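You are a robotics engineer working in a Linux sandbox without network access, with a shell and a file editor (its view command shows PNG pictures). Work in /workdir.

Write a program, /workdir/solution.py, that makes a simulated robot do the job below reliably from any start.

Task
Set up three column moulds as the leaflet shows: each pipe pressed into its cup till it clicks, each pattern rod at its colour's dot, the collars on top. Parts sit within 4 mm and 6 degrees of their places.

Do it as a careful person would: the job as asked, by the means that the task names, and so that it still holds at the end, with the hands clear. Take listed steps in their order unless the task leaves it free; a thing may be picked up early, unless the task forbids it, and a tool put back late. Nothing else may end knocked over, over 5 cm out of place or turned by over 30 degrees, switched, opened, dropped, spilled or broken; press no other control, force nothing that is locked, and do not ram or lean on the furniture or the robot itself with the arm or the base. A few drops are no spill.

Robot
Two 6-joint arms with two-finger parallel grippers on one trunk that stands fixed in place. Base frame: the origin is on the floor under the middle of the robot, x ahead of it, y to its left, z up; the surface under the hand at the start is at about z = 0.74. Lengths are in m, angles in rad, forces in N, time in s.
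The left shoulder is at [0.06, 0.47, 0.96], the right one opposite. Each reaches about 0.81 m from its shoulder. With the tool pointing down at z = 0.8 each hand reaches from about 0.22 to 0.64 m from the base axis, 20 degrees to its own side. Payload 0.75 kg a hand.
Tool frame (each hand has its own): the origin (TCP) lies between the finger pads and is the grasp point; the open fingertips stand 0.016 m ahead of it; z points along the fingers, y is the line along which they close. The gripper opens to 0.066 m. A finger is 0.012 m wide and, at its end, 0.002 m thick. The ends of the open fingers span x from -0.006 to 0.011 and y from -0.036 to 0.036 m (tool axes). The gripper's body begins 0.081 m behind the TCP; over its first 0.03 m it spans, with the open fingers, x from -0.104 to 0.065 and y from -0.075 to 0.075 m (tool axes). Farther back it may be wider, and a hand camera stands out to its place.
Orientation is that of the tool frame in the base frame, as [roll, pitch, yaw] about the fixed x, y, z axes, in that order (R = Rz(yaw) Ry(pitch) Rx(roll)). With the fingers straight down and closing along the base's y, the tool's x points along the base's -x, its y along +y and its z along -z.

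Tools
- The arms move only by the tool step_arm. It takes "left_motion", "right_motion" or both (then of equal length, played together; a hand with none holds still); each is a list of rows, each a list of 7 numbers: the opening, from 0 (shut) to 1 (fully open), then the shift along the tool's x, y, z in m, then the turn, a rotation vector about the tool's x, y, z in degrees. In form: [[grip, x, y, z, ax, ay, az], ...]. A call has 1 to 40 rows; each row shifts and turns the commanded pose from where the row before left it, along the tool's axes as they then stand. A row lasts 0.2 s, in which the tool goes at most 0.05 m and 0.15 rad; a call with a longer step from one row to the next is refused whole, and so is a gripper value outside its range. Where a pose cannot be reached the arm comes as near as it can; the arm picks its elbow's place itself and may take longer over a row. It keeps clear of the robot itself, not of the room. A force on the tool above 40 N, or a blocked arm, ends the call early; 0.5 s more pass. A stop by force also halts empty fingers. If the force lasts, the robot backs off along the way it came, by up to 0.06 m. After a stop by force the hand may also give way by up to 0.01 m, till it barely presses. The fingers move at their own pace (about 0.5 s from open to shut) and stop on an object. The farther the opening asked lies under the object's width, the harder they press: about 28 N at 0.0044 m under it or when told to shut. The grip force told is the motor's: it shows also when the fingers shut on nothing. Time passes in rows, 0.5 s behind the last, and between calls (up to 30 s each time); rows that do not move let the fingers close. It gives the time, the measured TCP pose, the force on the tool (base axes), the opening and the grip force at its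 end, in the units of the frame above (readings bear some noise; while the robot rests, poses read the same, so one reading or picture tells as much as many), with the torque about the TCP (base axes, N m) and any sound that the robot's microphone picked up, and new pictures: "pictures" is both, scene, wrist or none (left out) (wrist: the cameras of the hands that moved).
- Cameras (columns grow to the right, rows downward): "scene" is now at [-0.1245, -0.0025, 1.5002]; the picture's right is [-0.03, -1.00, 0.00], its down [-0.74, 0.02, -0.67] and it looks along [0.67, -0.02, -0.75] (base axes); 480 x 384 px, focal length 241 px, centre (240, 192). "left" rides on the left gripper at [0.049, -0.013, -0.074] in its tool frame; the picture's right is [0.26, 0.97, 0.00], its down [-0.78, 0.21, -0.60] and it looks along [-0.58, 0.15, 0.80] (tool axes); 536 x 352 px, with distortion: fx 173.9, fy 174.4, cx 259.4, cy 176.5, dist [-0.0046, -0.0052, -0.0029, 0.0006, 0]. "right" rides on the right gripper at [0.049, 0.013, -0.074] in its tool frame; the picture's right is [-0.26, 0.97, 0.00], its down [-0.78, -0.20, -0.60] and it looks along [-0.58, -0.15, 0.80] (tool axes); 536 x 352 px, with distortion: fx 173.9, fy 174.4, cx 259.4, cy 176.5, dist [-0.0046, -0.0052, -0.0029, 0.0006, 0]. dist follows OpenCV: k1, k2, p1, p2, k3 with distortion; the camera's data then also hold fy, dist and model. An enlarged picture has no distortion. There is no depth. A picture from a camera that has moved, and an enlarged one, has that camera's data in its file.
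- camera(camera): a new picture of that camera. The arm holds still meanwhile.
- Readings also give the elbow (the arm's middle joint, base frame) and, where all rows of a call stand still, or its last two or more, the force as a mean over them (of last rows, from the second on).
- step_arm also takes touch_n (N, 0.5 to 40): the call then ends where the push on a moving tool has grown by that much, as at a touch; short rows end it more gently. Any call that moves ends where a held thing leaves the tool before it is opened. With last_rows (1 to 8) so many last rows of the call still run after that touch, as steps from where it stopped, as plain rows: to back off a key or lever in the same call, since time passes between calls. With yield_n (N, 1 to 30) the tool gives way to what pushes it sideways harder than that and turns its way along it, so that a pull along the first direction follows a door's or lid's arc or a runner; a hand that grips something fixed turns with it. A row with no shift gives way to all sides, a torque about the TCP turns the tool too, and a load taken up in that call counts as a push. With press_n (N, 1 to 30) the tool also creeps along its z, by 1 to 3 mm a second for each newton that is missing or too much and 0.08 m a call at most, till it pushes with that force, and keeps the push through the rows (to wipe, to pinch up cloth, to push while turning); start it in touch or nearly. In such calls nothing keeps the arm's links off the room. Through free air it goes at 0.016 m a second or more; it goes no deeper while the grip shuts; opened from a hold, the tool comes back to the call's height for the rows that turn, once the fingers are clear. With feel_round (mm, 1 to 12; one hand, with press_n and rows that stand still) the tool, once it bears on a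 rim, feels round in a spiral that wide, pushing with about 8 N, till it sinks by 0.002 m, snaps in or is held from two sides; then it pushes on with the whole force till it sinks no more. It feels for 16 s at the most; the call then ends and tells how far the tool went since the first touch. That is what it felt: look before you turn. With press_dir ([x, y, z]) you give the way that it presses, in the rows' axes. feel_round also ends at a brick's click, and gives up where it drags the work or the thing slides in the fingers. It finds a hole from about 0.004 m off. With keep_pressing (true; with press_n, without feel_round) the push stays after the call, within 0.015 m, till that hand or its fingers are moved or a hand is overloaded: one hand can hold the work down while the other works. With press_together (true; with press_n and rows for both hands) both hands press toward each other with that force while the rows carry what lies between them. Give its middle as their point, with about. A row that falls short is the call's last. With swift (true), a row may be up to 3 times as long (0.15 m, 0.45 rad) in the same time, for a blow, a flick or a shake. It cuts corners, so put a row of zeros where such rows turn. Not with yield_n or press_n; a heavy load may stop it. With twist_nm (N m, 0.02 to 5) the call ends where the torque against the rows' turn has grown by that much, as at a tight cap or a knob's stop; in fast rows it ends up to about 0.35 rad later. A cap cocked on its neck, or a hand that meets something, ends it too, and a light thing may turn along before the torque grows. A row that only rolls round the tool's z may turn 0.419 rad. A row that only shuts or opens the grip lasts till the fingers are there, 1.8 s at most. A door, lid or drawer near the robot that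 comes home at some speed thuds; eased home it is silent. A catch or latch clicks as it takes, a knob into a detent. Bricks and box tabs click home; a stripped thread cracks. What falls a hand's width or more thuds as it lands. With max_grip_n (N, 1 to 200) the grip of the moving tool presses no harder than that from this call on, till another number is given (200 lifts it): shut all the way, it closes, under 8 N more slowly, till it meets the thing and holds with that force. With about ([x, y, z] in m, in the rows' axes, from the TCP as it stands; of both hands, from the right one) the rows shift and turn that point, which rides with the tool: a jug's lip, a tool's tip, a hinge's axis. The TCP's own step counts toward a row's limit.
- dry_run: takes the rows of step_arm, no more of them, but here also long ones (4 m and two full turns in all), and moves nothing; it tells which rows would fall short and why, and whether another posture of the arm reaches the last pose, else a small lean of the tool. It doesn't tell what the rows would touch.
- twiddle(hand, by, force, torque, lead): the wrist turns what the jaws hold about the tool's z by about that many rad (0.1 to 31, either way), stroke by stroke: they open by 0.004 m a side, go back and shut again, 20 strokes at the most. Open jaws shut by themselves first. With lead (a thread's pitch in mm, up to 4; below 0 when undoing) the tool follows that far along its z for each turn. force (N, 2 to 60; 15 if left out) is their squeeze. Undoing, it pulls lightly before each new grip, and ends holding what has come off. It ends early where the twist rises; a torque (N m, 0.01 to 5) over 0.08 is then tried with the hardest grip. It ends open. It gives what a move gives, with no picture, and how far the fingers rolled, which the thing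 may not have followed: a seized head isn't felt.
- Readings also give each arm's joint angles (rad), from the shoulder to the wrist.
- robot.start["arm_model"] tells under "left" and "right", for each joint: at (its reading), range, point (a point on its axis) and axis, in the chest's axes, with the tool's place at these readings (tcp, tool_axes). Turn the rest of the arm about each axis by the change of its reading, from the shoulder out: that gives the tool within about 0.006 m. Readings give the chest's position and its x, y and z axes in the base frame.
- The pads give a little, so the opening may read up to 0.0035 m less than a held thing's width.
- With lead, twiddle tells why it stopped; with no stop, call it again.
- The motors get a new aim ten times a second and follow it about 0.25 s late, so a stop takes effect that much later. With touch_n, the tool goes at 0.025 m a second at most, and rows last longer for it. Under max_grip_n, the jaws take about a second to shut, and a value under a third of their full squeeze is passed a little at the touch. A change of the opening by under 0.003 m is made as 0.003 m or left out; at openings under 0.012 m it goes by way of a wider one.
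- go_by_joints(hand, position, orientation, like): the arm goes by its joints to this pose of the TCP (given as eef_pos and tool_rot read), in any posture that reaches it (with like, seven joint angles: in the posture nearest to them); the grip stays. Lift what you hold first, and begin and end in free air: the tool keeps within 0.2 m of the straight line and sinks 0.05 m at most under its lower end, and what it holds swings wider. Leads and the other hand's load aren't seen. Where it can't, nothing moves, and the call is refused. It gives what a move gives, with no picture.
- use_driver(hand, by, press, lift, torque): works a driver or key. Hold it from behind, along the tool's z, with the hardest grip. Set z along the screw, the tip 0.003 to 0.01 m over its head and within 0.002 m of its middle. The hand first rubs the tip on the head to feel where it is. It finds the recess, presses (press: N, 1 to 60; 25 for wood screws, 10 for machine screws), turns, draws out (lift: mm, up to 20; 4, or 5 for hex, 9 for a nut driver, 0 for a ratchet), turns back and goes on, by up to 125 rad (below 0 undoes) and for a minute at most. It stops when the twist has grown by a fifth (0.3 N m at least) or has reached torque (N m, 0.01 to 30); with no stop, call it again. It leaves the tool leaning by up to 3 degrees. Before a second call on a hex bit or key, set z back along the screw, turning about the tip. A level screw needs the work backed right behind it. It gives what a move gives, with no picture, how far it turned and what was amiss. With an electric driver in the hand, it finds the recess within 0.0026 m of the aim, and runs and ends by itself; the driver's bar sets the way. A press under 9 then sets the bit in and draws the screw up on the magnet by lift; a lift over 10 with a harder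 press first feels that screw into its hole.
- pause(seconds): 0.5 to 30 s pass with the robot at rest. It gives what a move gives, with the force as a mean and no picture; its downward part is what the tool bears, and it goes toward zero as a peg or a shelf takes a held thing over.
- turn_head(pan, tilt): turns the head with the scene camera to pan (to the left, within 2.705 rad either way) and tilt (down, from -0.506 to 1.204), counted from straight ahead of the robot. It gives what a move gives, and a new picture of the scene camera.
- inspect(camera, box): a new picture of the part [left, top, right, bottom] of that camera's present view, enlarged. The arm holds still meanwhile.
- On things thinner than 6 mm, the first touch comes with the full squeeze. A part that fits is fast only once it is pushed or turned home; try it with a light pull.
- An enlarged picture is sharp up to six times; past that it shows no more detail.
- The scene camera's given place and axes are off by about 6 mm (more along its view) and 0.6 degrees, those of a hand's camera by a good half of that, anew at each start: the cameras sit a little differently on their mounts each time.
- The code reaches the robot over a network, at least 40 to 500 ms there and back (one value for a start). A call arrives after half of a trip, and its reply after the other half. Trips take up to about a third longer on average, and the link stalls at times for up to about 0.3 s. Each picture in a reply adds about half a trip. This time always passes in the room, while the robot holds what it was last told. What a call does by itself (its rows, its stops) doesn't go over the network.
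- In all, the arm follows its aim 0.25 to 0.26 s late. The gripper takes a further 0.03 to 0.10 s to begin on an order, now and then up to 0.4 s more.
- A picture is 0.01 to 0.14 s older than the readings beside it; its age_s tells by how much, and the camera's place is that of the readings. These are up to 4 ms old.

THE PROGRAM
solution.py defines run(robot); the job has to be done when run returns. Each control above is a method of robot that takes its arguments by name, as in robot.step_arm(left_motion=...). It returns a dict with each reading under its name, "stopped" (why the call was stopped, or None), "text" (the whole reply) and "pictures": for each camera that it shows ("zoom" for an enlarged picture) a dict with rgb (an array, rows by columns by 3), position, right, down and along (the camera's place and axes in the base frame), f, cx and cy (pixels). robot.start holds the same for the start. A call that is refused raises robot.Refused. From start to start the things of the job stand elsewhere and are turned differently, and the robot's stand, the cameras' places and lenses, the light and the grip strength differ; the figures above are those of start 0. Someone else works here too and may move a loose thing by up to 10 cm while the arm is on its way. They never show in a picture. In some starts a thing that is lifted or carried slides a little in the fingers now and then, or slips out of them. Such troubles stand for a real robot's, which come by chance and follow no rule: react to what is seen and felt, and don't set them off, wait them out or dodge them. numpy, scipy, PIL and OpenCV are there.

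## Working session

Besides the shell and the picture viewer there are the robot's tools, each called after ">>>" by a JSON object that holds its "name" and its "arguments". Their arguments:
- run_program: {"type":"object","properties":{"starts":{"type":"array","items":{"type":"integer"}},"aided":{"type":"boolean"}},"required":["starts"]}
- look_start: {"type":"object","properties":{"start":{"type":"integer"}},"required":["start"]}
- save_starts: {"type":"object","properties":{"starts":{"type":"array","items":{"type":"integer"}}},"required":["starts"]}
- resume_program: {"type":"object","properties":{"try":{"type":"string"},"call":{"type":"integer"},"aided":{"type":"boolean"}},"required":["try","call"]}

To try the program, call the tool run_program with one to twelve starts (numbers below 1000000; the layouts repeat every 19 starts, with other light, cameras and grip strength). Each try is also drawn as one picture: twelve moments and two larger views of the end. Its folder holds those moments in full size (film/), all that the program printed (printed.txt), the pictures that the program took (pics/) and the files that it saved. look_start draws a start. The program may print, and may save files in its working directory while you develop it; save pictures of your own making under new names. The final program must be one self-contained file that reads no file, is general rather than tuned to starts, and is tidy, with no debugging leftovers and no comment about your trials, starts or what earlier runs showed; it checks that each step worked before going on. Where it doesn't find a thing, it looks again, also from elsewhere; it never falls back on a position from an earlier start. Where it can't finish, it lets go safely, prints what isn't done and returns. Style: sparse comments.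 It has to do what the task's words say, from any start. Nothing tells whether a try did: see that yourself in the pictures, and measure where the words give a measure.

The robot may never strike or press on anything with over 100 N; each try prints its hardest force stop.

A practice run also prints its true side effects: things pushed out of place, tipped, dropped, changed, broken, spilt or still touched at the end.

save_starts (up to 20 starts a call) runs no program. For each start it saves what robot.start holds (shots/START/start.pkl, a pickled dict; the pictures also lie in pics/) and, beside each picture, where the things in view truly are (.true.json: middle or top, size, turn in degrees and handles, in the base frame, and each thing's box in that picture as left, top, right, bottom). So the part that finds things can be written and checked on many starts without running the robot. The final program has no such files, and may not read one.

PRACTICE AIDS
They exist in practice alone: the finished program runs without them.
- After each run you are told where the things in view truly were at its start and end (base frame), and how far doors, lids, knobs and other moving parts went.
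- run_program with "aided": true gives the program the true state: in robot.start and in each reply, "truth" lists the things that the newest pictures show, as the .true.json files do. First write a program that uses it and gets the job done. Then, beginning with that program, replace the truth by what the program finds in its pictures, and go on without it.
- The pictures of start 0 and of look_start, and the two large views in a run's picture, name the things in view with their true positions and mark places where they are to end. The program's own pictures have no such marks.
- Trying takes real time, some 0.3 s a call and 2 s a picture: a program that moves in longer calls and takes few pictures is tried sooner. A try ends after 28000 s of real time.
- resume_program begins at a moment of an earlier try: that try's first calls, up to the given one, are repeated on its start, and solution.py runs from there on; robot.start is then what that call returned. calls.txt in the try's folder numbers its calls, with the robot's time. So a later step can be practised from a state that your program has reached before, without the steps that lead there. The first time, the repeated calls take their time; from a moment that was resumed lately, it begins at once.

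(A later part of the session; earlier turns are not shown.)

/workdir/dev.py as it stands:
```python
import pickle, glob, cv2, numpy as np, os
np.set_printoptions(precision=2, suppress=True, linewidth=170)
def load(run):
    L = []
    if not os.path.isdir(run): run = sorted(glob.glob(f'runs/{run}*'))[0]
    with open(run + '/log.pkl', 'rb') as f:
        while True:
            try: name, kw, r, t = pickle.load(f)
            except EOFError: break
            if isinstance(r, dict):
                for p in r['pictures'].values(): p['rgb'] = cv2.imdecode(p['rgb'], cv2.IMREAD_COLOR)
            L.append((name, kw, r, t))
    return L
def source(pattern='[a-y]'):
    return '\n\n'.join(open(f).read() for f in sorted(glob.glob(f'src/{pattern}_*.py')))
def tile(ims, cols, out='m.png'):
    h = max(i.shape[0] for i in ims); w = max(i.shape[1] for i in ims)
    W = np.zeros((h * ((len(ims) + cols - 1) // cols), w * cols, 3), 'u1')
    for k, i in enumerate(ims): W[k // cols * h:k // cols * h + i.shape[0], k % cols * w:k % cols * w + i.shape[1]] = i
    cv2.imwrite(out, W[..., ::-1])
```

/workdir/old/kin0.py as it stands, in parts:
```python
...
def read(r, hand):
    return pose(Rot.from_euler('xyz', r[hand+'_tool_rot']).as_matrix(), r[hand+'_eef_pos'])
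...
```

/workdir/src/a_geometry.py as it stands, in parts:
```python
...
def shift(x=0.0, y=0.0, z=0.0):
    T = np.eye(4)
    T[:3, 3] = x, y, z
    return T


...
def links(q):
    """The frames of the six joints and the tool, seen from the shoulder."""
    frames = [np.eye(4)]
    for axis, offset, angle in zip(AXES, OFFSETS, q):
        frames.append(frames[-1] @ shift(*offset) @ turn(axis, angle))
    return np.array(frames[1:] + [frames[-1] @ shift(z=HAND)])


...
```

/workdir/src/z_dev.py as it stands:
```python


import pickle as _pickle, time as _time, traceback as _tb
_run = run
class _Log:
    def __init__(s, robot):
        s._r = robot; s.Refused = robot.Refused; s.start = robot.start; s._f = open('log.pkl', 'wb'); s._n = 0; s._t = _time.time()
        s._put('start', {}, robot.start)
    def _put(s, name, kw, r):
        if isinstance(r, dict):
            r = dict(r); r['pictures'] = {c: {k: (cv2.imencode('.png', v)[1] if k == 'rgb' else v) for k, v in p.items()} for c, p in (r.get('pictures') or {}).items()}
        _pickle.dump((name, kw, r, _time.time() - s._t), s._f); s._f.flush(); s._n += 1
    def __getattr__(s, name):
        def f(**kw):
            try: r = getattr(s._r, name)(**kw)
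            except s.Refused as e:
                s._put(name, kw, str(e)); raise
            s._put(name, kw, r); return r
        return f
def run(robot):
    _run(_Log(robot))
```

>>> {"name": "run_program", "arguments": {"starts": [0,1,2,3,4,5,6,7,8,9], "aided": true}}

```text
start 0: the program ran to its end; ended at 11 s after 8 calls; force stops 0; side effects: none; picture: runs/007_start0/film.png
truly, at the start (base frame, m): end cup middle [0.401, -0.005, 0.751], turned -88.0 degrees; red pattern rod middle [0.57, -0.35, 0.81], turned 99.0 degrees; pouring collar middle [0.294, -0.36, 0.754], turned -47.0 degrees; end cup middle [0.474, 0.147, 0.751], turned 0.0 degrees; blue pattern rod middle [0.758, -0.365, 0.81], turned 6.0 degrees; pouring collar middle [0.418, -0.355, 0.754], turned 41.0 degrees; end cup middle [0.596, 0.113, 0.751], turned 149.0 degrees; yellow pattern rod middle [0.434, -0.25, 0.81], turned -38.0 degrees; pouring collar middle [0.688, -0.448, 0.754], turned 174.0 degrees; mould pipe middle [0.326, 0.107, 0.765], turned -124.0 degrees; mould pipe middle [0.567, 0.22, 0.765], turned 117.0 degrees; mould pipe middle [0.686, 0.191, 0.765], turned 166.0 degrees; letter t middle [0.562, 0.324, 0.759], turned -90.0 degrees; letter r middle [0.562, 0.366, 0.759], turned -90.0 degrees; brass letter holder middle [0.453, 0.45, 0.76], turned -90.0 degrees; letter e middle [0.606, 0.324, 0.759], turned -90.0 degrees
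truly, at the end (base frame, m): end cup middle [0.401, -0.005, 0.751], turned -88.0 degrees; red pattern rod middle [0.57, -0.35, 0.81], turned 99.0 degrees; pouring collar middle [0.294, -0.36, 0.754], turned -47.0 degrees; end cup middle [0.474, 0.147, 0.751], turned 0.0 degrees; blue pattern rod middle [0.758, -0.365, 0.81], turned 6.0 degrees; pouring collar middle [0.418, -0.355, 0.754], turned 41.0 degrees; end cup middle [0.596, 0.113, 0.751], turned 149.0 degrees; yellow pattern rod middle [0.434, -0.25, 0.81], turned -38.0 degrees; pouring collar middle [0.688, -0.448, 0.754], turned 174.0 degrees; mould pipe middle [0.326, 0.107, 0.765], turned -124.0 degrees; mould pipe middle [0.567, 0.22, 0.765], turned 117.0 degrees; mould pipe middle [0.686, 0.191, 0.765], turned 166.0 degrees; letter t middle [0.562, 0.324, 0.759], turned -90.0 degrees; letter e middle [0.606, 0.324, 0.759], turned -90.0 degrees; letter r middle [0.562, 0.366, 0.759], turned -90.0 degrees; letter e middle [0.606, 0.366, 0.759], turned -90.0 degrees
16 [[15, 10, 10, -17, -8, 12], [-11, 26, -8, 23, -2, -14]] None
13 [[4, 0, -2, -3, 9, 7], [-10, -8, 11, 9, 1, -10]] None
5 [[-5, -1, 2, -5, 10, 7], [2, -8, 16, 14, 1, -9]] None

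start 1: the program ran to its end; ended at 13 s after 8 calls; force stops 0; side effects: none; picture: runs/007_start1/film.png
truly, at the start (base frame, m): end cup middle [0.323, 0.077, 0.751], turned -49.0 degrees; red pattern rod middle [0.619, -0.062, 0.81], turned -68.0 degrees; pouring collar middle [0.332, -0.283, 0.754], turned -129.0 degrees; end cup middle [0.483, 0.207, 0.751], turned -110.0 degrees; blue pattern rod middle [0.601, -0.198, 0.81], turned -39.0 degrees; pouring collar middle [0.572, -0.291, 0.754], turned -72.0 degrees; end cup middle [0.599, 0.161, 0.751], turned 177.0 degrees; yellow pattern rod middle [0.399, -0.187, 0.81], turned -58.0 degrees; pouring collar middle [0.741, -0.283, 0.754], turned -8.0 degrees; mould pipe middle [0.297, 0.253, 0.765], turned -156.0 degrees; mould pipe middle [0.446, 0.325, 0.765], turned -23.0 degrees; mould pipe middle [0.619, 0.328, 0.765], turned 80.0 degrees; letter t middle [0.562, 0.424, 0.759], turned -90.0 degrees; letter r middle [0.562, 0.466, 0.759], turned -90.0 degrees; letter e middle [0.606, 0.424, 0.759], turned -90.0 degrees; brass letter holder middle [0.453, 0.55, 0.76], turned -90.0 degrees
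truly, at the end (base frame, m): end cup middle [0.323, 0.077, 0.751], turned -49.0 degrees; red pattern rod middle [0.619, -0.062, 0.81], turned -68.0 degrees; pouring collar middle [0.332, -0.283, 0.754], turned -129.0 degrees; end cup middle [0.483, 0.207, 0.751], turned -110.0 degrees; blue pattern rod middle [0.601, -0.198, 0.81], turned -39.0 degrees; pouring collar middle [0.572, -0.291, 0.754], turned -72.0 degrees; end cup middle [0.599, 0.161, 0.751], turned 177.0 degrees; yellow pattern rod middle [0.399, -0.187, 0.81], turned -58.0 degrees; pouring collar middle [0.741, -0.283, 0.754], turned -8.0 degrees; mould pipe middle [0.297, 0.253, 0.765], turned -156.0 degrees; mould pipe middle [0.446, 0.325, 0.765], turned -23.0 degrees; mould pipe middle [0.619, 0.328, 0.765], turned 80.0 degrees; mint lip balm middle [0.464, -0.454, 0.776], turned 10.0 degrees; honey lip balm middle [0.418, -0.454, 0.776], turned -40.0 degrees; rose lip balm middle [0.464, -0.5, 0.776], turned 10.0 degrees; rose lip balm middle [0.372, -0.454, 0.776], turned -90.0 degrees
18 [[11, 9, 5, -21, -1, 12], [-22, 17, 12, 28, -1, -26]] None
13 [[-1, -8, 14, 0, 0, 5], [-12, -8, 16, 17, -4, -10]] None
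5 [[-1, -3, 4, -8, 6, 9], [0, -8, 14, 21, 1, -14]] None

start 2: the program ran to its end; ended at 12 s after 8 calls; force stops 0; side effects: none; picture: runs/007_start2/film.png
truly, at the start (base frame, m): end cup middle [0.394, 0.005, 0.751], turned 88.0 degrees; red pattern rod middle [0.395, -0.215, 0.81], turned 166.0 degrees; pouring collar middle [0.415, -0.41, 0.754], turned -118.0 degrees; end cup middle [0.452, 0.086, 0.751], turned -97.0 degrees; blue pattern rod middle [0.564, -0.276, 0.81], turned -98.0 degrees; pouring collar middle [0.55, -0.414, 0.754], turned 125.0 degrees; end cup middle [0.608, 0.051, 0.751], turned -117.0 degrees; yellow pattern rod middle [0.299, -0.225, 0.81], turned -180.0 degrees; pouring collar middle [0.727, -0.374, 0.754], turned 139.0 degrees; mould pipe middle [0.322, 0.17, 0.765], turned -10.0 degrees; mould pipe middle [0.43, 0.21, 0.765], turned -109.0 degrees; mould pipe middle [0.637, 0.203, 0.765], turned 132.0 degrees; column leaflet middle [0.775, -0.088, 0.873], turned -90.0 degrees; letter t middle [0.562, 0.324, 0.759], turned -90.0 degrees; letter r middle [0.562, 0.366, 0.759], turned -90.0 degrees; letter e middle [0.606, 0.324, 0.759], turned -90.0 degrees
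truly, at the end (base frame, m): end cup middle [0.394, 0.005, 0.751], turned 88.0 degrees; red pattern rod middle [0.395, -0.215, 0.81], turned 166.0 degrees; pouring collar middle [0.415, -0.41, 0.754], turned -118.0 degrees; end cup middle [0.452, 0.086, 0.751], turned -97.0 degrees; blue pattern rod middle [0.564, -0.276, 0.81], turned -98.0 degrees; pouring collar middle [0.55, -0.414, 0.754], turned 125.0 degrees; end cup middle [0.608, 0.051, 0.751], turned -117.0 degrees; yellow pattern rod middle [0.299, -0.225, 0.81], turned -180.0 degrees; pouring collar middle [0.727, -0.374, 0.754], turned 139.0 degrees; mould pipe middle [0.322, 0.17, 0.765], turned -10.0 degrees; mould pipe middle [0.43, 0.21, 0.765], turned -109.0 degrees; mould pipe middle [0.637, 0.203, 0.765], turned 132.0 degrees; letter t middle [0.562, 0.324, 0.759], turned -90.0 degrees; letter e middle [0.606, 0.324, 0.759], turned -90.0 degrees; letter r middle [0.562, 0.366, 0.759], turned -90.0 degrees; letter e middle [0.606, 0.366, 0.759], turned -90.0 degrees
15 [[8, 14, 3, -21, -1, 12], [-15, 10, 1, 21, 3, -14]] None
13 [[4, -12, 14, -5, 0, 3], [-3, -8, 11, 9, 3, -3]] None
5 [[-3, 3, -6, -6, 10, 12], [2, -8, 12, 8, 3, -9]] None

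start 3: the program ran to its end; ended at 12 s after 8 calls; force stops 0; side effects: none; picture: runs/007_start3/film.png
truly, at the start (base frame, m): end cup middle [0.374, -0.123, 0.751], turned -85.0 degrees; red pattern rod middle [0.521, -0.357, 0.81], turned 32.0 degrees; pouring collar middle [0.305, -0.434, 0.754], turned 133.0 degrees; end cup middle [0.41, -0.033, 0.751], turned 76.0 degrees; blue pattern rod middle [0.652, -0.333, 0.81], turned -128.0 degrees; pouring collar middle [0.476, -0.446, 0.754], turned 175.0 degrees; end cup middle [0.637, -0.128, 0.751], turned -141.0 degrees; yellow pattern rod middle [0.388, -0.313, 0.81], turned -123.0 degrees; pouring collar middle [0.637, -0.445, 0.754], turned -141.0 degrees; mould pipe middle [0.336, 0.135, 0.765], turned 31.0 degrees; mould pipe middle [0.555, 0.046, 0.79], turned -100.0 degrees; mould pipe middle [0.634, 0.073, 0.79], turned -91.0 degrees
truly, at the end (base frame, m): end cup middle [0.374, -0.123, 0.751], turned -85.0 degrees; red pattern rod middle [0.521, -0.357, 0.81], turned 32.0 degrees; pouring collar middle [0.305, -0.434, 0.754], turned 133.0 degrees; end cup middle [0.41, -0.033, 0.751], turned 76.0 degrees; blue pattern rod middle [0.652, -0.333, 0.81], turned -128.0 degrees; pouring collar middle [0.476, -0.446, 0.754], turned 175.0 degrees; end cup middle [0.637, -0.128, 0.751], turned -141.0 degrees; yellow pattern rod middle [0.388, -0.313, 0.81], turned -123.0 degrees; pouring collar middle [0.637, -0.445, 0.754], turned -141.0 degrees; mould pipe middle [0.336, 0.135, 0.765], turned 31.0 degrees; mould pipe middle [0.555, 0.046, 0.79], turned -100.0 degrees; mould pipe middle [0.634, 0.073, 0.79], turned -91.0 degrees; letter t middle [0.562, 0.274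, 0.759], turned -90.0 degrees; letter e middle [0.606, 0.274, 0.759], turned -90.0 degrees; letter r middle [0.562, 0.316, 0.759], turned -90.0 degrees; letter e middle [0.606, 0.316, 0.759], turned -90.0 degrees
17 [[18, 16, 5, -24, 1, 23], [-10, 14, 1, 21, 3, -14]] None
13 [[6, -8, 10, -10, 4, 2], [-7, -3, 3, 9, 5, -7]] None
5 [[2, -4, 11, -17, 3, 12], [0, 3, 0, 17, 6, -9]] None

start 4: the program ran to its end; ended at 13 s after 8 calls; force stops 0; side effects: none; picture: runs/007_start4/film.png
truly, at the start (base frame, m): end cup middle [0.299, 0.076, 0.751], turned -65.0 degrees; red pattern rod middle [0.56, -0.197, 0.81], turned 0.0 degrees; pouring collar middle [0.361, -0.291, 0.754], turned -72.0 degrees; end cup middle [0.539, 0.173, 0.751], turned 124.0 degrees; blue pattern rod middle [0.634, -0.076, 0.81], turned 128.0 degrees; pouring collar middle [0.487, -0.257, 0.754], turned -104.0 degrees; end cup middle [0.685, 0.201, 0.751], turned -58.0 degrees; yellow pattern rod middle [0.433, -0.123, 0.81], turned -75.0 degrees; pouring collar middle [0.602, -0.272, 0.754], turned 25.0 degrees; mould pipe middle [0.428, 0.256, 0.765], turned -46.0 degrees; mould pipe middle [0.552, 0.258, 0.79], turned -91.0 degrees; mould pipe middle [0.58, 0.348, 0.765], turned -112.0 degrees; letter t middle [0.562, 0.424, 0.759], turned -90.0 degrees; letter r middle [0.562, 0.466, 0.759], turned -90.0 degrees; letter e middle [0.606, 0.424, 0.759], turned -90.0 degrees; letter e middle [0.606, 0.466, 0.759], turned -90.0 degrees
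truly, at the end (base frame, m): end cup middle [0.299, 0.076, 0.751], turned -65.0 degrees; red pattern rod middle [0.56, -0.197, 0.81], turned 0.0 degrees; pouring collar middle [0.361, -0.291, 0.754], turned -72.0 degrees; end cup middle [0.539, 0.173, 0.751], turned 124.0 degrees; blue pattern rod middle [0.634, -0.076, 0.81], turned 128.0 degrees; pouring collar middle [0.487, -0.257, 0.754], turned -104.0 degrees; end cup middle [0.685, 0.201, 0.751], turned -58.0 degrees; yellow pattern rod middle [0.433, -0.123, 0.81], turned -75.0 degrees; pouring collar middle [0.602, -0.272, 0.754], turned 25.0 degrees; mould pipe middle [0.428, 0.256, 0.765], turned -46.0 degrees; mould pipe middle [0.552, 0.258, 0.79], turned -91.0 degrees; mould pipe middle [0.58, 0.348, 0.765], turned -112.0 degrees; mint lip balm middle [0.464, -0.454, 0.776], turned 10.0 degrees; honey lip balm middle [0.418, -0.454, 0.776], turned -40.0 degrees; rose lip balm middle [0.464, -0.5, 0.776], turned 10.0 degrees; rose lip balm middle [0.372, -0.454, 0.776], turned -90.0 degrees
18 [[6, 3, 3, -19, -8, 10], [-24, 17, 3, 26, -1, -24]] None
13 [[1, -8, 10, 2, 9, 3], [-10, -12, 20, 17, -6, -12]] None
5 [[-3, -1, 1, -1, 6, 7], [-1, -10, 21, 24, -6, -18]] None

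start 5: the program ran to its end; ended at 13 s after 8 calls; force stops 0; side effects: none; picture: runs/007_start5/film.png
truly, at the start (base frame, m): end cup middle [0.292, -0.107, 0.751], turned 146.0 degrees; red pattern rod middle [0.546, -0.41, 0.81], turned 18.0 degrees; pouring collar middle [0.294, -0.436, 0.754], turned -56.0 degrees; end cup middle [0.453, 0.054, 0.751], turned -167.0 degrees; blue pattern rod middle [0.617, -0.332, 0.81], turned 2.0 degrees; pouring collar middle [0.538, -0.497, 0.754], turned 3.0 degrees; end cup middle [0.56, -0.018, 0.751], turned -109.0 degrees; yellow pattern rod middle [0.382, -0.378, 0.81], turned 11.0 degrees; pouring collar middle [0.686, -0.457, 0.754], turned -103.0 degrees; mould pipe middle [0.368, 0.116, 0.765], turned -176.0 degrees; mould pipe middle [0.452, 0.167, 0.765], turned -170.0 degrees; mould pipe middle [0.65, 0.11, 0.765], turned 166.0 degrees; letter t middle [0.562, 0.224, 0.759], turned -90.0 degrees; brass letter holder middle [0.453, 0.35, 0.76], turned -90.0 degrees; letter r middle [0.562, 0.266, 0.759], turned -90.0 degrees; letter e middle [0.606, 0.224, 0.759], turned -90.0 degrees
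truly, at the end (base frame, m): end cup middle [0.292, -0.107, 0.751], turned 146.0 degrees; red pattern rod middle [0.546, -0.41, 0.81], turned 18.0 degrees; pouring collar middle [0.294, -0.436, 0.754], turned -56.0 degrees; end cup middle [0.453, 0.054, 0.751], turned -167.0 degrees; blue pattern rod middle [0.617, -0.332, 0.81], turned 2.0 degrees; pouring collar middle [0.538, -0.497, 0.754], turned 3.0 degrees; end cup middle [0.56, -0.018, 0.751], turned -109.0 degrees; yellow pattern rod middle [0.382, -0.378, 0.81], turned 11.0 degrees; pouring collar middle [0.686, -0.457, 0.754], turned -103.0 degrees; mould pipe middle [0.368, 0.116, 0.765], turned -176.0 degrees; mould pipe middle [0.452, 0.167, 0.765], turned -170.0 degrees; mould pipe middle [0.65, 0.11, 0.765], turned 166.0 degrees; letter t middle [0.562, 0.224, 0.759], turned -90.0 degrees; letter r middle [0.562, 0.266, 0.759], turned -90.0 degrees; letter e middle [0.606, 0.224, 0.759], turned -90.0 degrees; letter e middle [0.606, 0.266, 0.759], turned -90.0 degrees
15 [[13, 7, 8, -24, -4, 17], [-17, 5, 8, 21, -4, -23]] None
13 [[1, -5, -2, -5, 7, 2], [-14, -8, 11, 5, 1, -7]] None
5 [[-3, -3, 4, -12, 1, 7], [-1, -6, 7, 14, 6, -18]] None

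start 6: the program ran to its end; ended at 15 s after 8 calls; force stops 0; side effects: none; picture: runs/007_start6/film.png
truly, at the start (base frame, m): end cup middle [0.35, -0.234, 0.751], turned 116.0 degrees; red pattern rod middle [0.468, -0.529, 0.81], turned -87.0 degrees; pouring collar middle [0.422, -0.647, 0.754], turned -79.0 degrees; end cup middle [0.417, -0.096, 0.751], turned -105.0 degrees; blue pattern rod middle [0.634, -0.442, 0.81], turned 122.0 degrees; pouring collar middle [0.517, -0.621, 0.754], turned -75.0 degrees; end cup middle [0.624, -0.165, 0.751], turned 155.0 degrees; yellow pattern rod middle [0.279, -0.54, 0.81], turned 155.0 degrees; pouring collar middle [0.62, -0.562, 0.754], turned -118.0 degrees; mould pipe middle [0.429, 0.033, 0.765], turned 118.0 degrees; mould pipe middle [0.535, 0.012, 0.765], turned 16.0 degrees; mould pipe middle [0.627, 0.007, 0.765], turned -126.0 degrees; letter t middle [0.562, 0.124, 0.759], turned -90.0 degrees; brass letter holder middle [0.453, 0.25, 0.76], turned -90.0 degrees; letter r middle [0.562, 0.166, 0.759], turned -90.0 degrees; letter r middle [0.562, 0.208, 0.759], turned -90.0 degrees
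truly, at the end (base frame, m): end cup middle [0.35, -0.234, 0.751], turned 116.0 degrees; red pattern rod middle [0.468, -0.529, 0.81], turned -87.0 degrees; pouring collar middle [0.422, -0.647, 0.754], turned -79.0 degrees; end cup middle [0.417, -0.096, 0.751], turned -105.0 degrees; blue pattern rod middle [0.634, -0.442, 0.81], turned 122.0 degrees; pouring collar middle [0.517, -0.621, 0.754], turned -75.0 degrees; end cup middle [0.624, -0.165, 0.751], turned 155.0 degrees; yellow pattern rod middle [0.279, -0.54, 0.81], turned 155.0 degrees; pouring collar middle [0.62, -0.562, 0.754], turned -118.0 degrees; mould pipe middle [0.429, 0.033, 0.765], turned 118.0 degrees; mould pipe middle [0.535, 0.012, 0.765], turned 16.0 degrees; mould pipe middle [0.627, 0.007, 0.765], turned -126.0 degrees; letter r middle [0.562, 0.208, 0.759], turned -90.0 degrees; letter r middle [0.562, 0.166, 0.759], turned -90.0 degrees; letter p middle [0.562, 0.25, 0.759], turned -90.0 degrees; letter t middle [0.562, 0.124, 0.759], turned -90.0 degrees
17 [[31, 19, 8, -28, -6, 33], [-1, 9, -1, 16, -4, -5]] None
13 [[1, -8, 12, -10, -3, 5], [-3, -6, 8, 2, 5, -3]] None
5 [[4, -6, 6, -13, 6, 10], [4, 1, 0, 7, 10, -7]] None

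start 7: the program ran to its end; ended at 11 s after 8 calls; force stops 0; side effects: none; picture: runs/007_start7/film.png
truly, at the start (base frame, m): end cup middle [0.281, 0.0, 0.751], turned -75.0 degrees; red pattern rod middle [0.63, -0.253, 0.81], turned -77.0 degrees; pouring collar middle [0.46, -0.353, 0.754], turned -93.0 degrees; end cup middle [0.382, -0.106, 0.751], turned 65.0 degrees; blue pattern rod middle [0.598, -0.403, 0.81], turned 125.0 degrees; pouring collar middle [0.505, -0.457, 0.754], turned -75.0 degrees; end cup middle [0.606, 0.045, 0.751], turned -168.0 degrees; yellow pattern rod middle [0.349, -0.277, 0.81], turned -152.0 degrees; pouring collar middle [0.676, -0.433, 0.754], turned -91.0 degrees; mould pipe middle [0.433, 0.151, 0.79], turned -77.0 degrees; mould pipe middle [0.539, 0.159, 0.765], turned 57.0 degrees; mould pipe middle [0.665, 0.171, 0.765], turned 31.0 degrees; letter t middle [0.562, 0.274, 0.759], turned -90.0 degrees; letter r middle [0.562, 0.316, 0.759], turned -90.0 degrees; letter e middle [0.606, 0.274, 0.759], turned -90.0 degrees; brass letter holder middle [0.453, 0.4, 0.76], turned -90.0 degrees
truly, at the end (base frame, m): end cup middle [0.281, 0.0, 0.751], turned -75.0 degrees; red pattern rod middle [0.63, -0.253, 0.81], turned -77.0 degrees; pouring collar middle [0.46, -0.353, 0.754], turned -93.0 degrees; end cup middle [0.382, -0.106, 0.751], turned 65.0 degrees; blue pattern rod middle [0.598, -0.403, 0.81], turned 125.0 degrees; pouring collar middle [0.505, -0.457, 0.754], turned -75.0 degrees; end cup middle [0.606, 0.045, 0.751], turned -168.0 degrees; yellow pattern rod middle [0.349, -0.277, 0.81], turned -152.0 degrees; pouring collar middle [0.676, -0.433, 0.754],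 turned -91.0 degrees; mould pipe middle [0.433, 0.151, 0.79], turned -77.0 degrees; mould pipe middle [0.539, 0.159, 0.765], turned 57.0 degrees; mould pipe middle [0.665, 0.171, 0.765], turned 31.0 degrees; letter t middle [0.562, 0.274, 0.759], turned -90.0 degrees; letter e middle [0.606, 0.274, 0.759], turned -90.0 degrees; letter r middle [0.562, 0.316, 0.759], turned -90.0 degrees; letter e middle [0.606, 0.316, 0.759], turned -90.0 degrees
15 [[15, 7, 8, -23, -9, 16], [-15, 10, 8, 23, -6, -17]] None
13 [[-1, -15, 14, 0, -1, 3], [-7, -5, 15, 7, -4, -5]] None
5 [[-3, -6, 2, -6, 6, 10], [0, -6, 17, 14, -2, -14]] None

start 8: the program ran to its end; ended at 15 s after 8 calls; force stops 0; side effects: none; picture: runs/007_start8/film.png
truly, at the start (base frame, m): end cup middle [0.407, -0.05, 0.751], turned 100.0 degrees; red pattern rod middle [0.6, -0.33, 0.81], turned -158.0 degrees; pouring collar middle [0.462, -0.382, 0.754], turned 65.0 degrees; end cup middle [0.458, 0.163, 0.751], turned -176.0 degrees; blue pattern rod middle [0.67, -0.182, 0.81], turned -44.0 degrees; pouring collar middle [0.597, -0.43, 0.754], turned -4.0 degrees; end cup middle [0.634, 0.068, 0.751], turned 115.0 degrees; yellow pattern rod middle [0.409, -0.193, 0.81], turned -11.0 degrees; pouring collar middle [0.753, -0.385, 0.754], turned 45.0 degrees; mould pipe middle [0.347, 0.199, 0.765], turned -40.0 degrees; mould pipe middle [0.483, 0.273, 0.765], turned -100.0 degrees; mould pipe middle [0.7, 0.234, 0.765], turned 105.0 degrees; letter t middle [0.612, 0.324, 0.759], turned -90.0 degrees; letter r middle [0.612, 0.366, 0.759], turned -90.0 degrees; brass letter holder middle [0.503, 0.45, 0.76], turned -90.0 degrees; letter e middle [0.656, 0.324, 0.759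], turned -90.0 degrees
truly, at the end (base frame, m): end cup middle [0.407, -0.05, 0.751], turned 100.0 degrees; red pattern rod middle [0.6, -0.33, 0.81], turned -158.0 degrees; pouring collar middle [0.462, -0.382, 0.754], turned 65.0 degrees; end cup middle [0.458, 0.163, 0.751], turned -176.0 degrees; blue pattern rod middle [0.67, -0.182, 0.81], turned -44.0 degrees; pouring collar middle [0.597, -0.43, 0.754], turned -4.0 degrees; end cup middle [0.634, 0.068, 0.751], turned 115.0 degrees; yellow pattern rod middle [0.409, -0.193, 0.81], turned -11.0 degrees; pouring collar middle [0.753, -0.385, 0.754], turned 45.0 degrees; mould pipe middle [0.347, 0.199, 0.765], turned -40.0 degrees; mould pipe middle [0.483, 0.273, 0.765], turned -100.0 degrees; mould pipe middle [0.7, 0.234, 0.765], turned 105.0 degrees; letter t middle [0.612, 0.324, 0.759], turned -90.0 degrees; letter e middle [0.656, 0.324, 0.759], turned -90.0 degrees; letter r middle [0.612, 0.366, 0.759], turned -90.0 degrees; letter e middle [0.656, 0.366, 0.759], turned -90.0 degrees
17 [[10, 9, 12, -17, -11, 7], [-17, 21, 6, 24, -6, -21]] None
13 [[-1, -15, 19, -2, 0, 2], [-10, -12, 15, 14, -2, -9]] None
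5 [[-3, -10, 16, -6, 1, 5], [-3, -4, 14, 19, 3, -16]] None

start 9: the program ran to its end; ended at 14 s after 8 calls; force stops 0; side effects: none; picture: runs/007_start9/film.png
truly, at the start (base frame, m): end cup middle [0.355, 0.105, 0.751], turned -138.0 degrees; red pattern rod middle [0.391, -0.109, 0.81], turned -5.0 degrees; pouring collar middle [0.384, -0.195, 0.754], turned -57.0 degrees; end cup middle [0.446, 0.204, 0.751], turned 55.0 degrees; blue pattern rod middle [0.639, -0.228, 0.81], turned 36.0 degrees; pouring collar middle [0.524, -0.326, 0.754], turned -152.0 degrees; end cup middle [0.557, 0.191, 0.751], turned 143.0 degrees; yellow pattern rod middle [0.432, -0.314, 0.81], turned -65.0 degrees; pouring collar middle [0.677, -0.319, 0.754], turned 109.0 degrees; mould pipe middle [0.307, 0.297, 0.765], turned -12.0 degrees; mould pipe middle [0.502, 0.319, 0.765], turned -25.0 degrees; mould pipe middle [0.631, 0.308, 0.765], turned 57.0 degrees; letter t middle [0.562, 0.424, 0.759], turned -90.0 degrees; brass letter holder middle [0.453, 0.55, 0.76], turned -90.0 degrees; letter r middle [0.562, 0.466, 0.759], turned -90.0 degrees; letter r middle [0.562, 0.508, 0.759], turned -90.0 degrees
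truly, at the end (base frame, m): end cup middle [0.355, 0.105, 0.751], turned -138.0 degrees; red pattern rod middle [0.391, -0.109, 0.81], turned -5.0 degrees; pouring collar middle [0.384, -0.195, 0.754], turned -57.0 degrees; end cup middle [0.446, 0.204, 0.751], turned 55.0 degrees; blue pattern rod middle [0.639, -0.228, 0.81], turned 36.0 degrees; pouring collar middle [0.524, -0.326, 0.754], turned -152.0 degrees; end cup middle [0.557, 0.191, 0.751], turned 143.0 degrees; yellow pattern rod middle [0.432, -0.314, 0.81], turned -65.0 degrees; pouring collar middle [0.677, -0.319, 0.754], turned 109.0 degrees; mould pipe middle [0.307, 0.297, 0.765], turned -12.0 degrees; mould pipe middle [0.502, 0.319, 0.765], turned -25.0 degrees; mould pipe middle [0.631, 0.308, 0.765], turned 57.0 degrees; mint lip balm middle [0.464, -0.454, 0.776], turned 10.0 degrees; honey lip balm middle [0.418, -0.454, 0.776], turned -40.0 degrees; rose lip balm middle [0.464, -0.5, 0.776], turned 10.0 degrees; rose lip balm middle [0.372, -0.454, 0.776], turned -90.0 degrees
19 [[-2, 7, -4, -14, 3, 0], [-25, 7, 19, 28, -6, -26]] None
13 [[-3, -5, 9, 9, 2, 2], [-14, -13, 20, 19, -2, -16]] None
5 [[-5, 6, -10, 4, 12, 9], [-5, -15, 24, 24, -4, -18]] None
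```

```bash
cd /workdir && python3 -c "
from dev import *
for s in (0,5,9):
    L=load(f'runs/007_start{s}'); print([(l[0],round(l[3],1)) for l in L])
" ; ls -la --time-style=full-iso runs/007_start*/log.pkl runs/007_start*/film.png | awk '{print $7,$9}'
python3 - <<'EOF'
s=open('/workdir/old/exp4.py').read()
s=s.replace("    park={h","""    for h in S:
        T=shift(0.06,0.47*S[h],0.96)@links(aim[h])[6]
        robot.go_by_joints(hand=h,position=T[:3,3].tolist(),orientation=Rotation.from_matrix(T[:3,:3]).as_euler('xyz').tolist())
    park={h""")
open('/workdir/old/exp4.py','w').write(s)
EOF
cat src/a_geometry.py old/exp4.py src/z_dev.py > solution.py
```

```text
[('start', 0.0), ('step_arm', 2.3), ('turn_head', 3.5), ('inspect', 4.0), ('inspect', 4.8), ('inspect', 5.2), ('inspect', 5.8), ('step_arm', 8.8), ('step_arm', 10.7)]
[('start', 0.0), ('step_arm', 2.1), ('turn_head', 3.3), ('inspect', 3.9), ('inspect', 4.5), ('inspect', 5.0), ('inspect', 5.6), ('step_arm', 8.3), ('step_arm', 10.5)]
[('start', 0.0), ('step_arm', 2.4), ('turn_head', 3.7), ('inspect', 4.3), ('inspect', 5.0), ('inspect', 5.7), ('inspect', 6.4), ('step_arm', 9.5), ('step_arm', 12.0)]
00:00:00.000000000 runs/007_start0/film.png
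18:29:17.073558703 runs/007_start0/log.pkl
00:00:00.000000000 runs/007_start1/film.png
18:29:17.793558671 runs/007_start1/log.pkl
00:00:00.000000000 runs/007_start2/film.png
18:29:32.765557999 runs/007_start2/log.pkl
00:00:00.000000000 runs/007_start3/film.png
18:29:00.273559458 runs/007_start3/log.pkl
00:00:00.000000000 runs/007_start4/film.png
18:29:34.521557920 runs/007_start4/log.pkl
00:00:00.000000000 runs/007_start5/film.png
18:28:59.893559475 runs/007_start5/log.pkl
00:00:00.000000000 runs/007_start6/film.png
18:29:01.153559418 runs/007_start6/log.pkl
00:00:00.000000000 runs/007_start7/film.png
18:28:59.437559495 runs/007_start7/log.pkl
00:00:00.000000000 runs/007_start8/film.png
18:29:19.425558598 runs/007_start8/log.pkl
00:00:00.000000000 runs/007_start9/film.png
18:29:18.473558640 runs/007_start9/log.pkl
```

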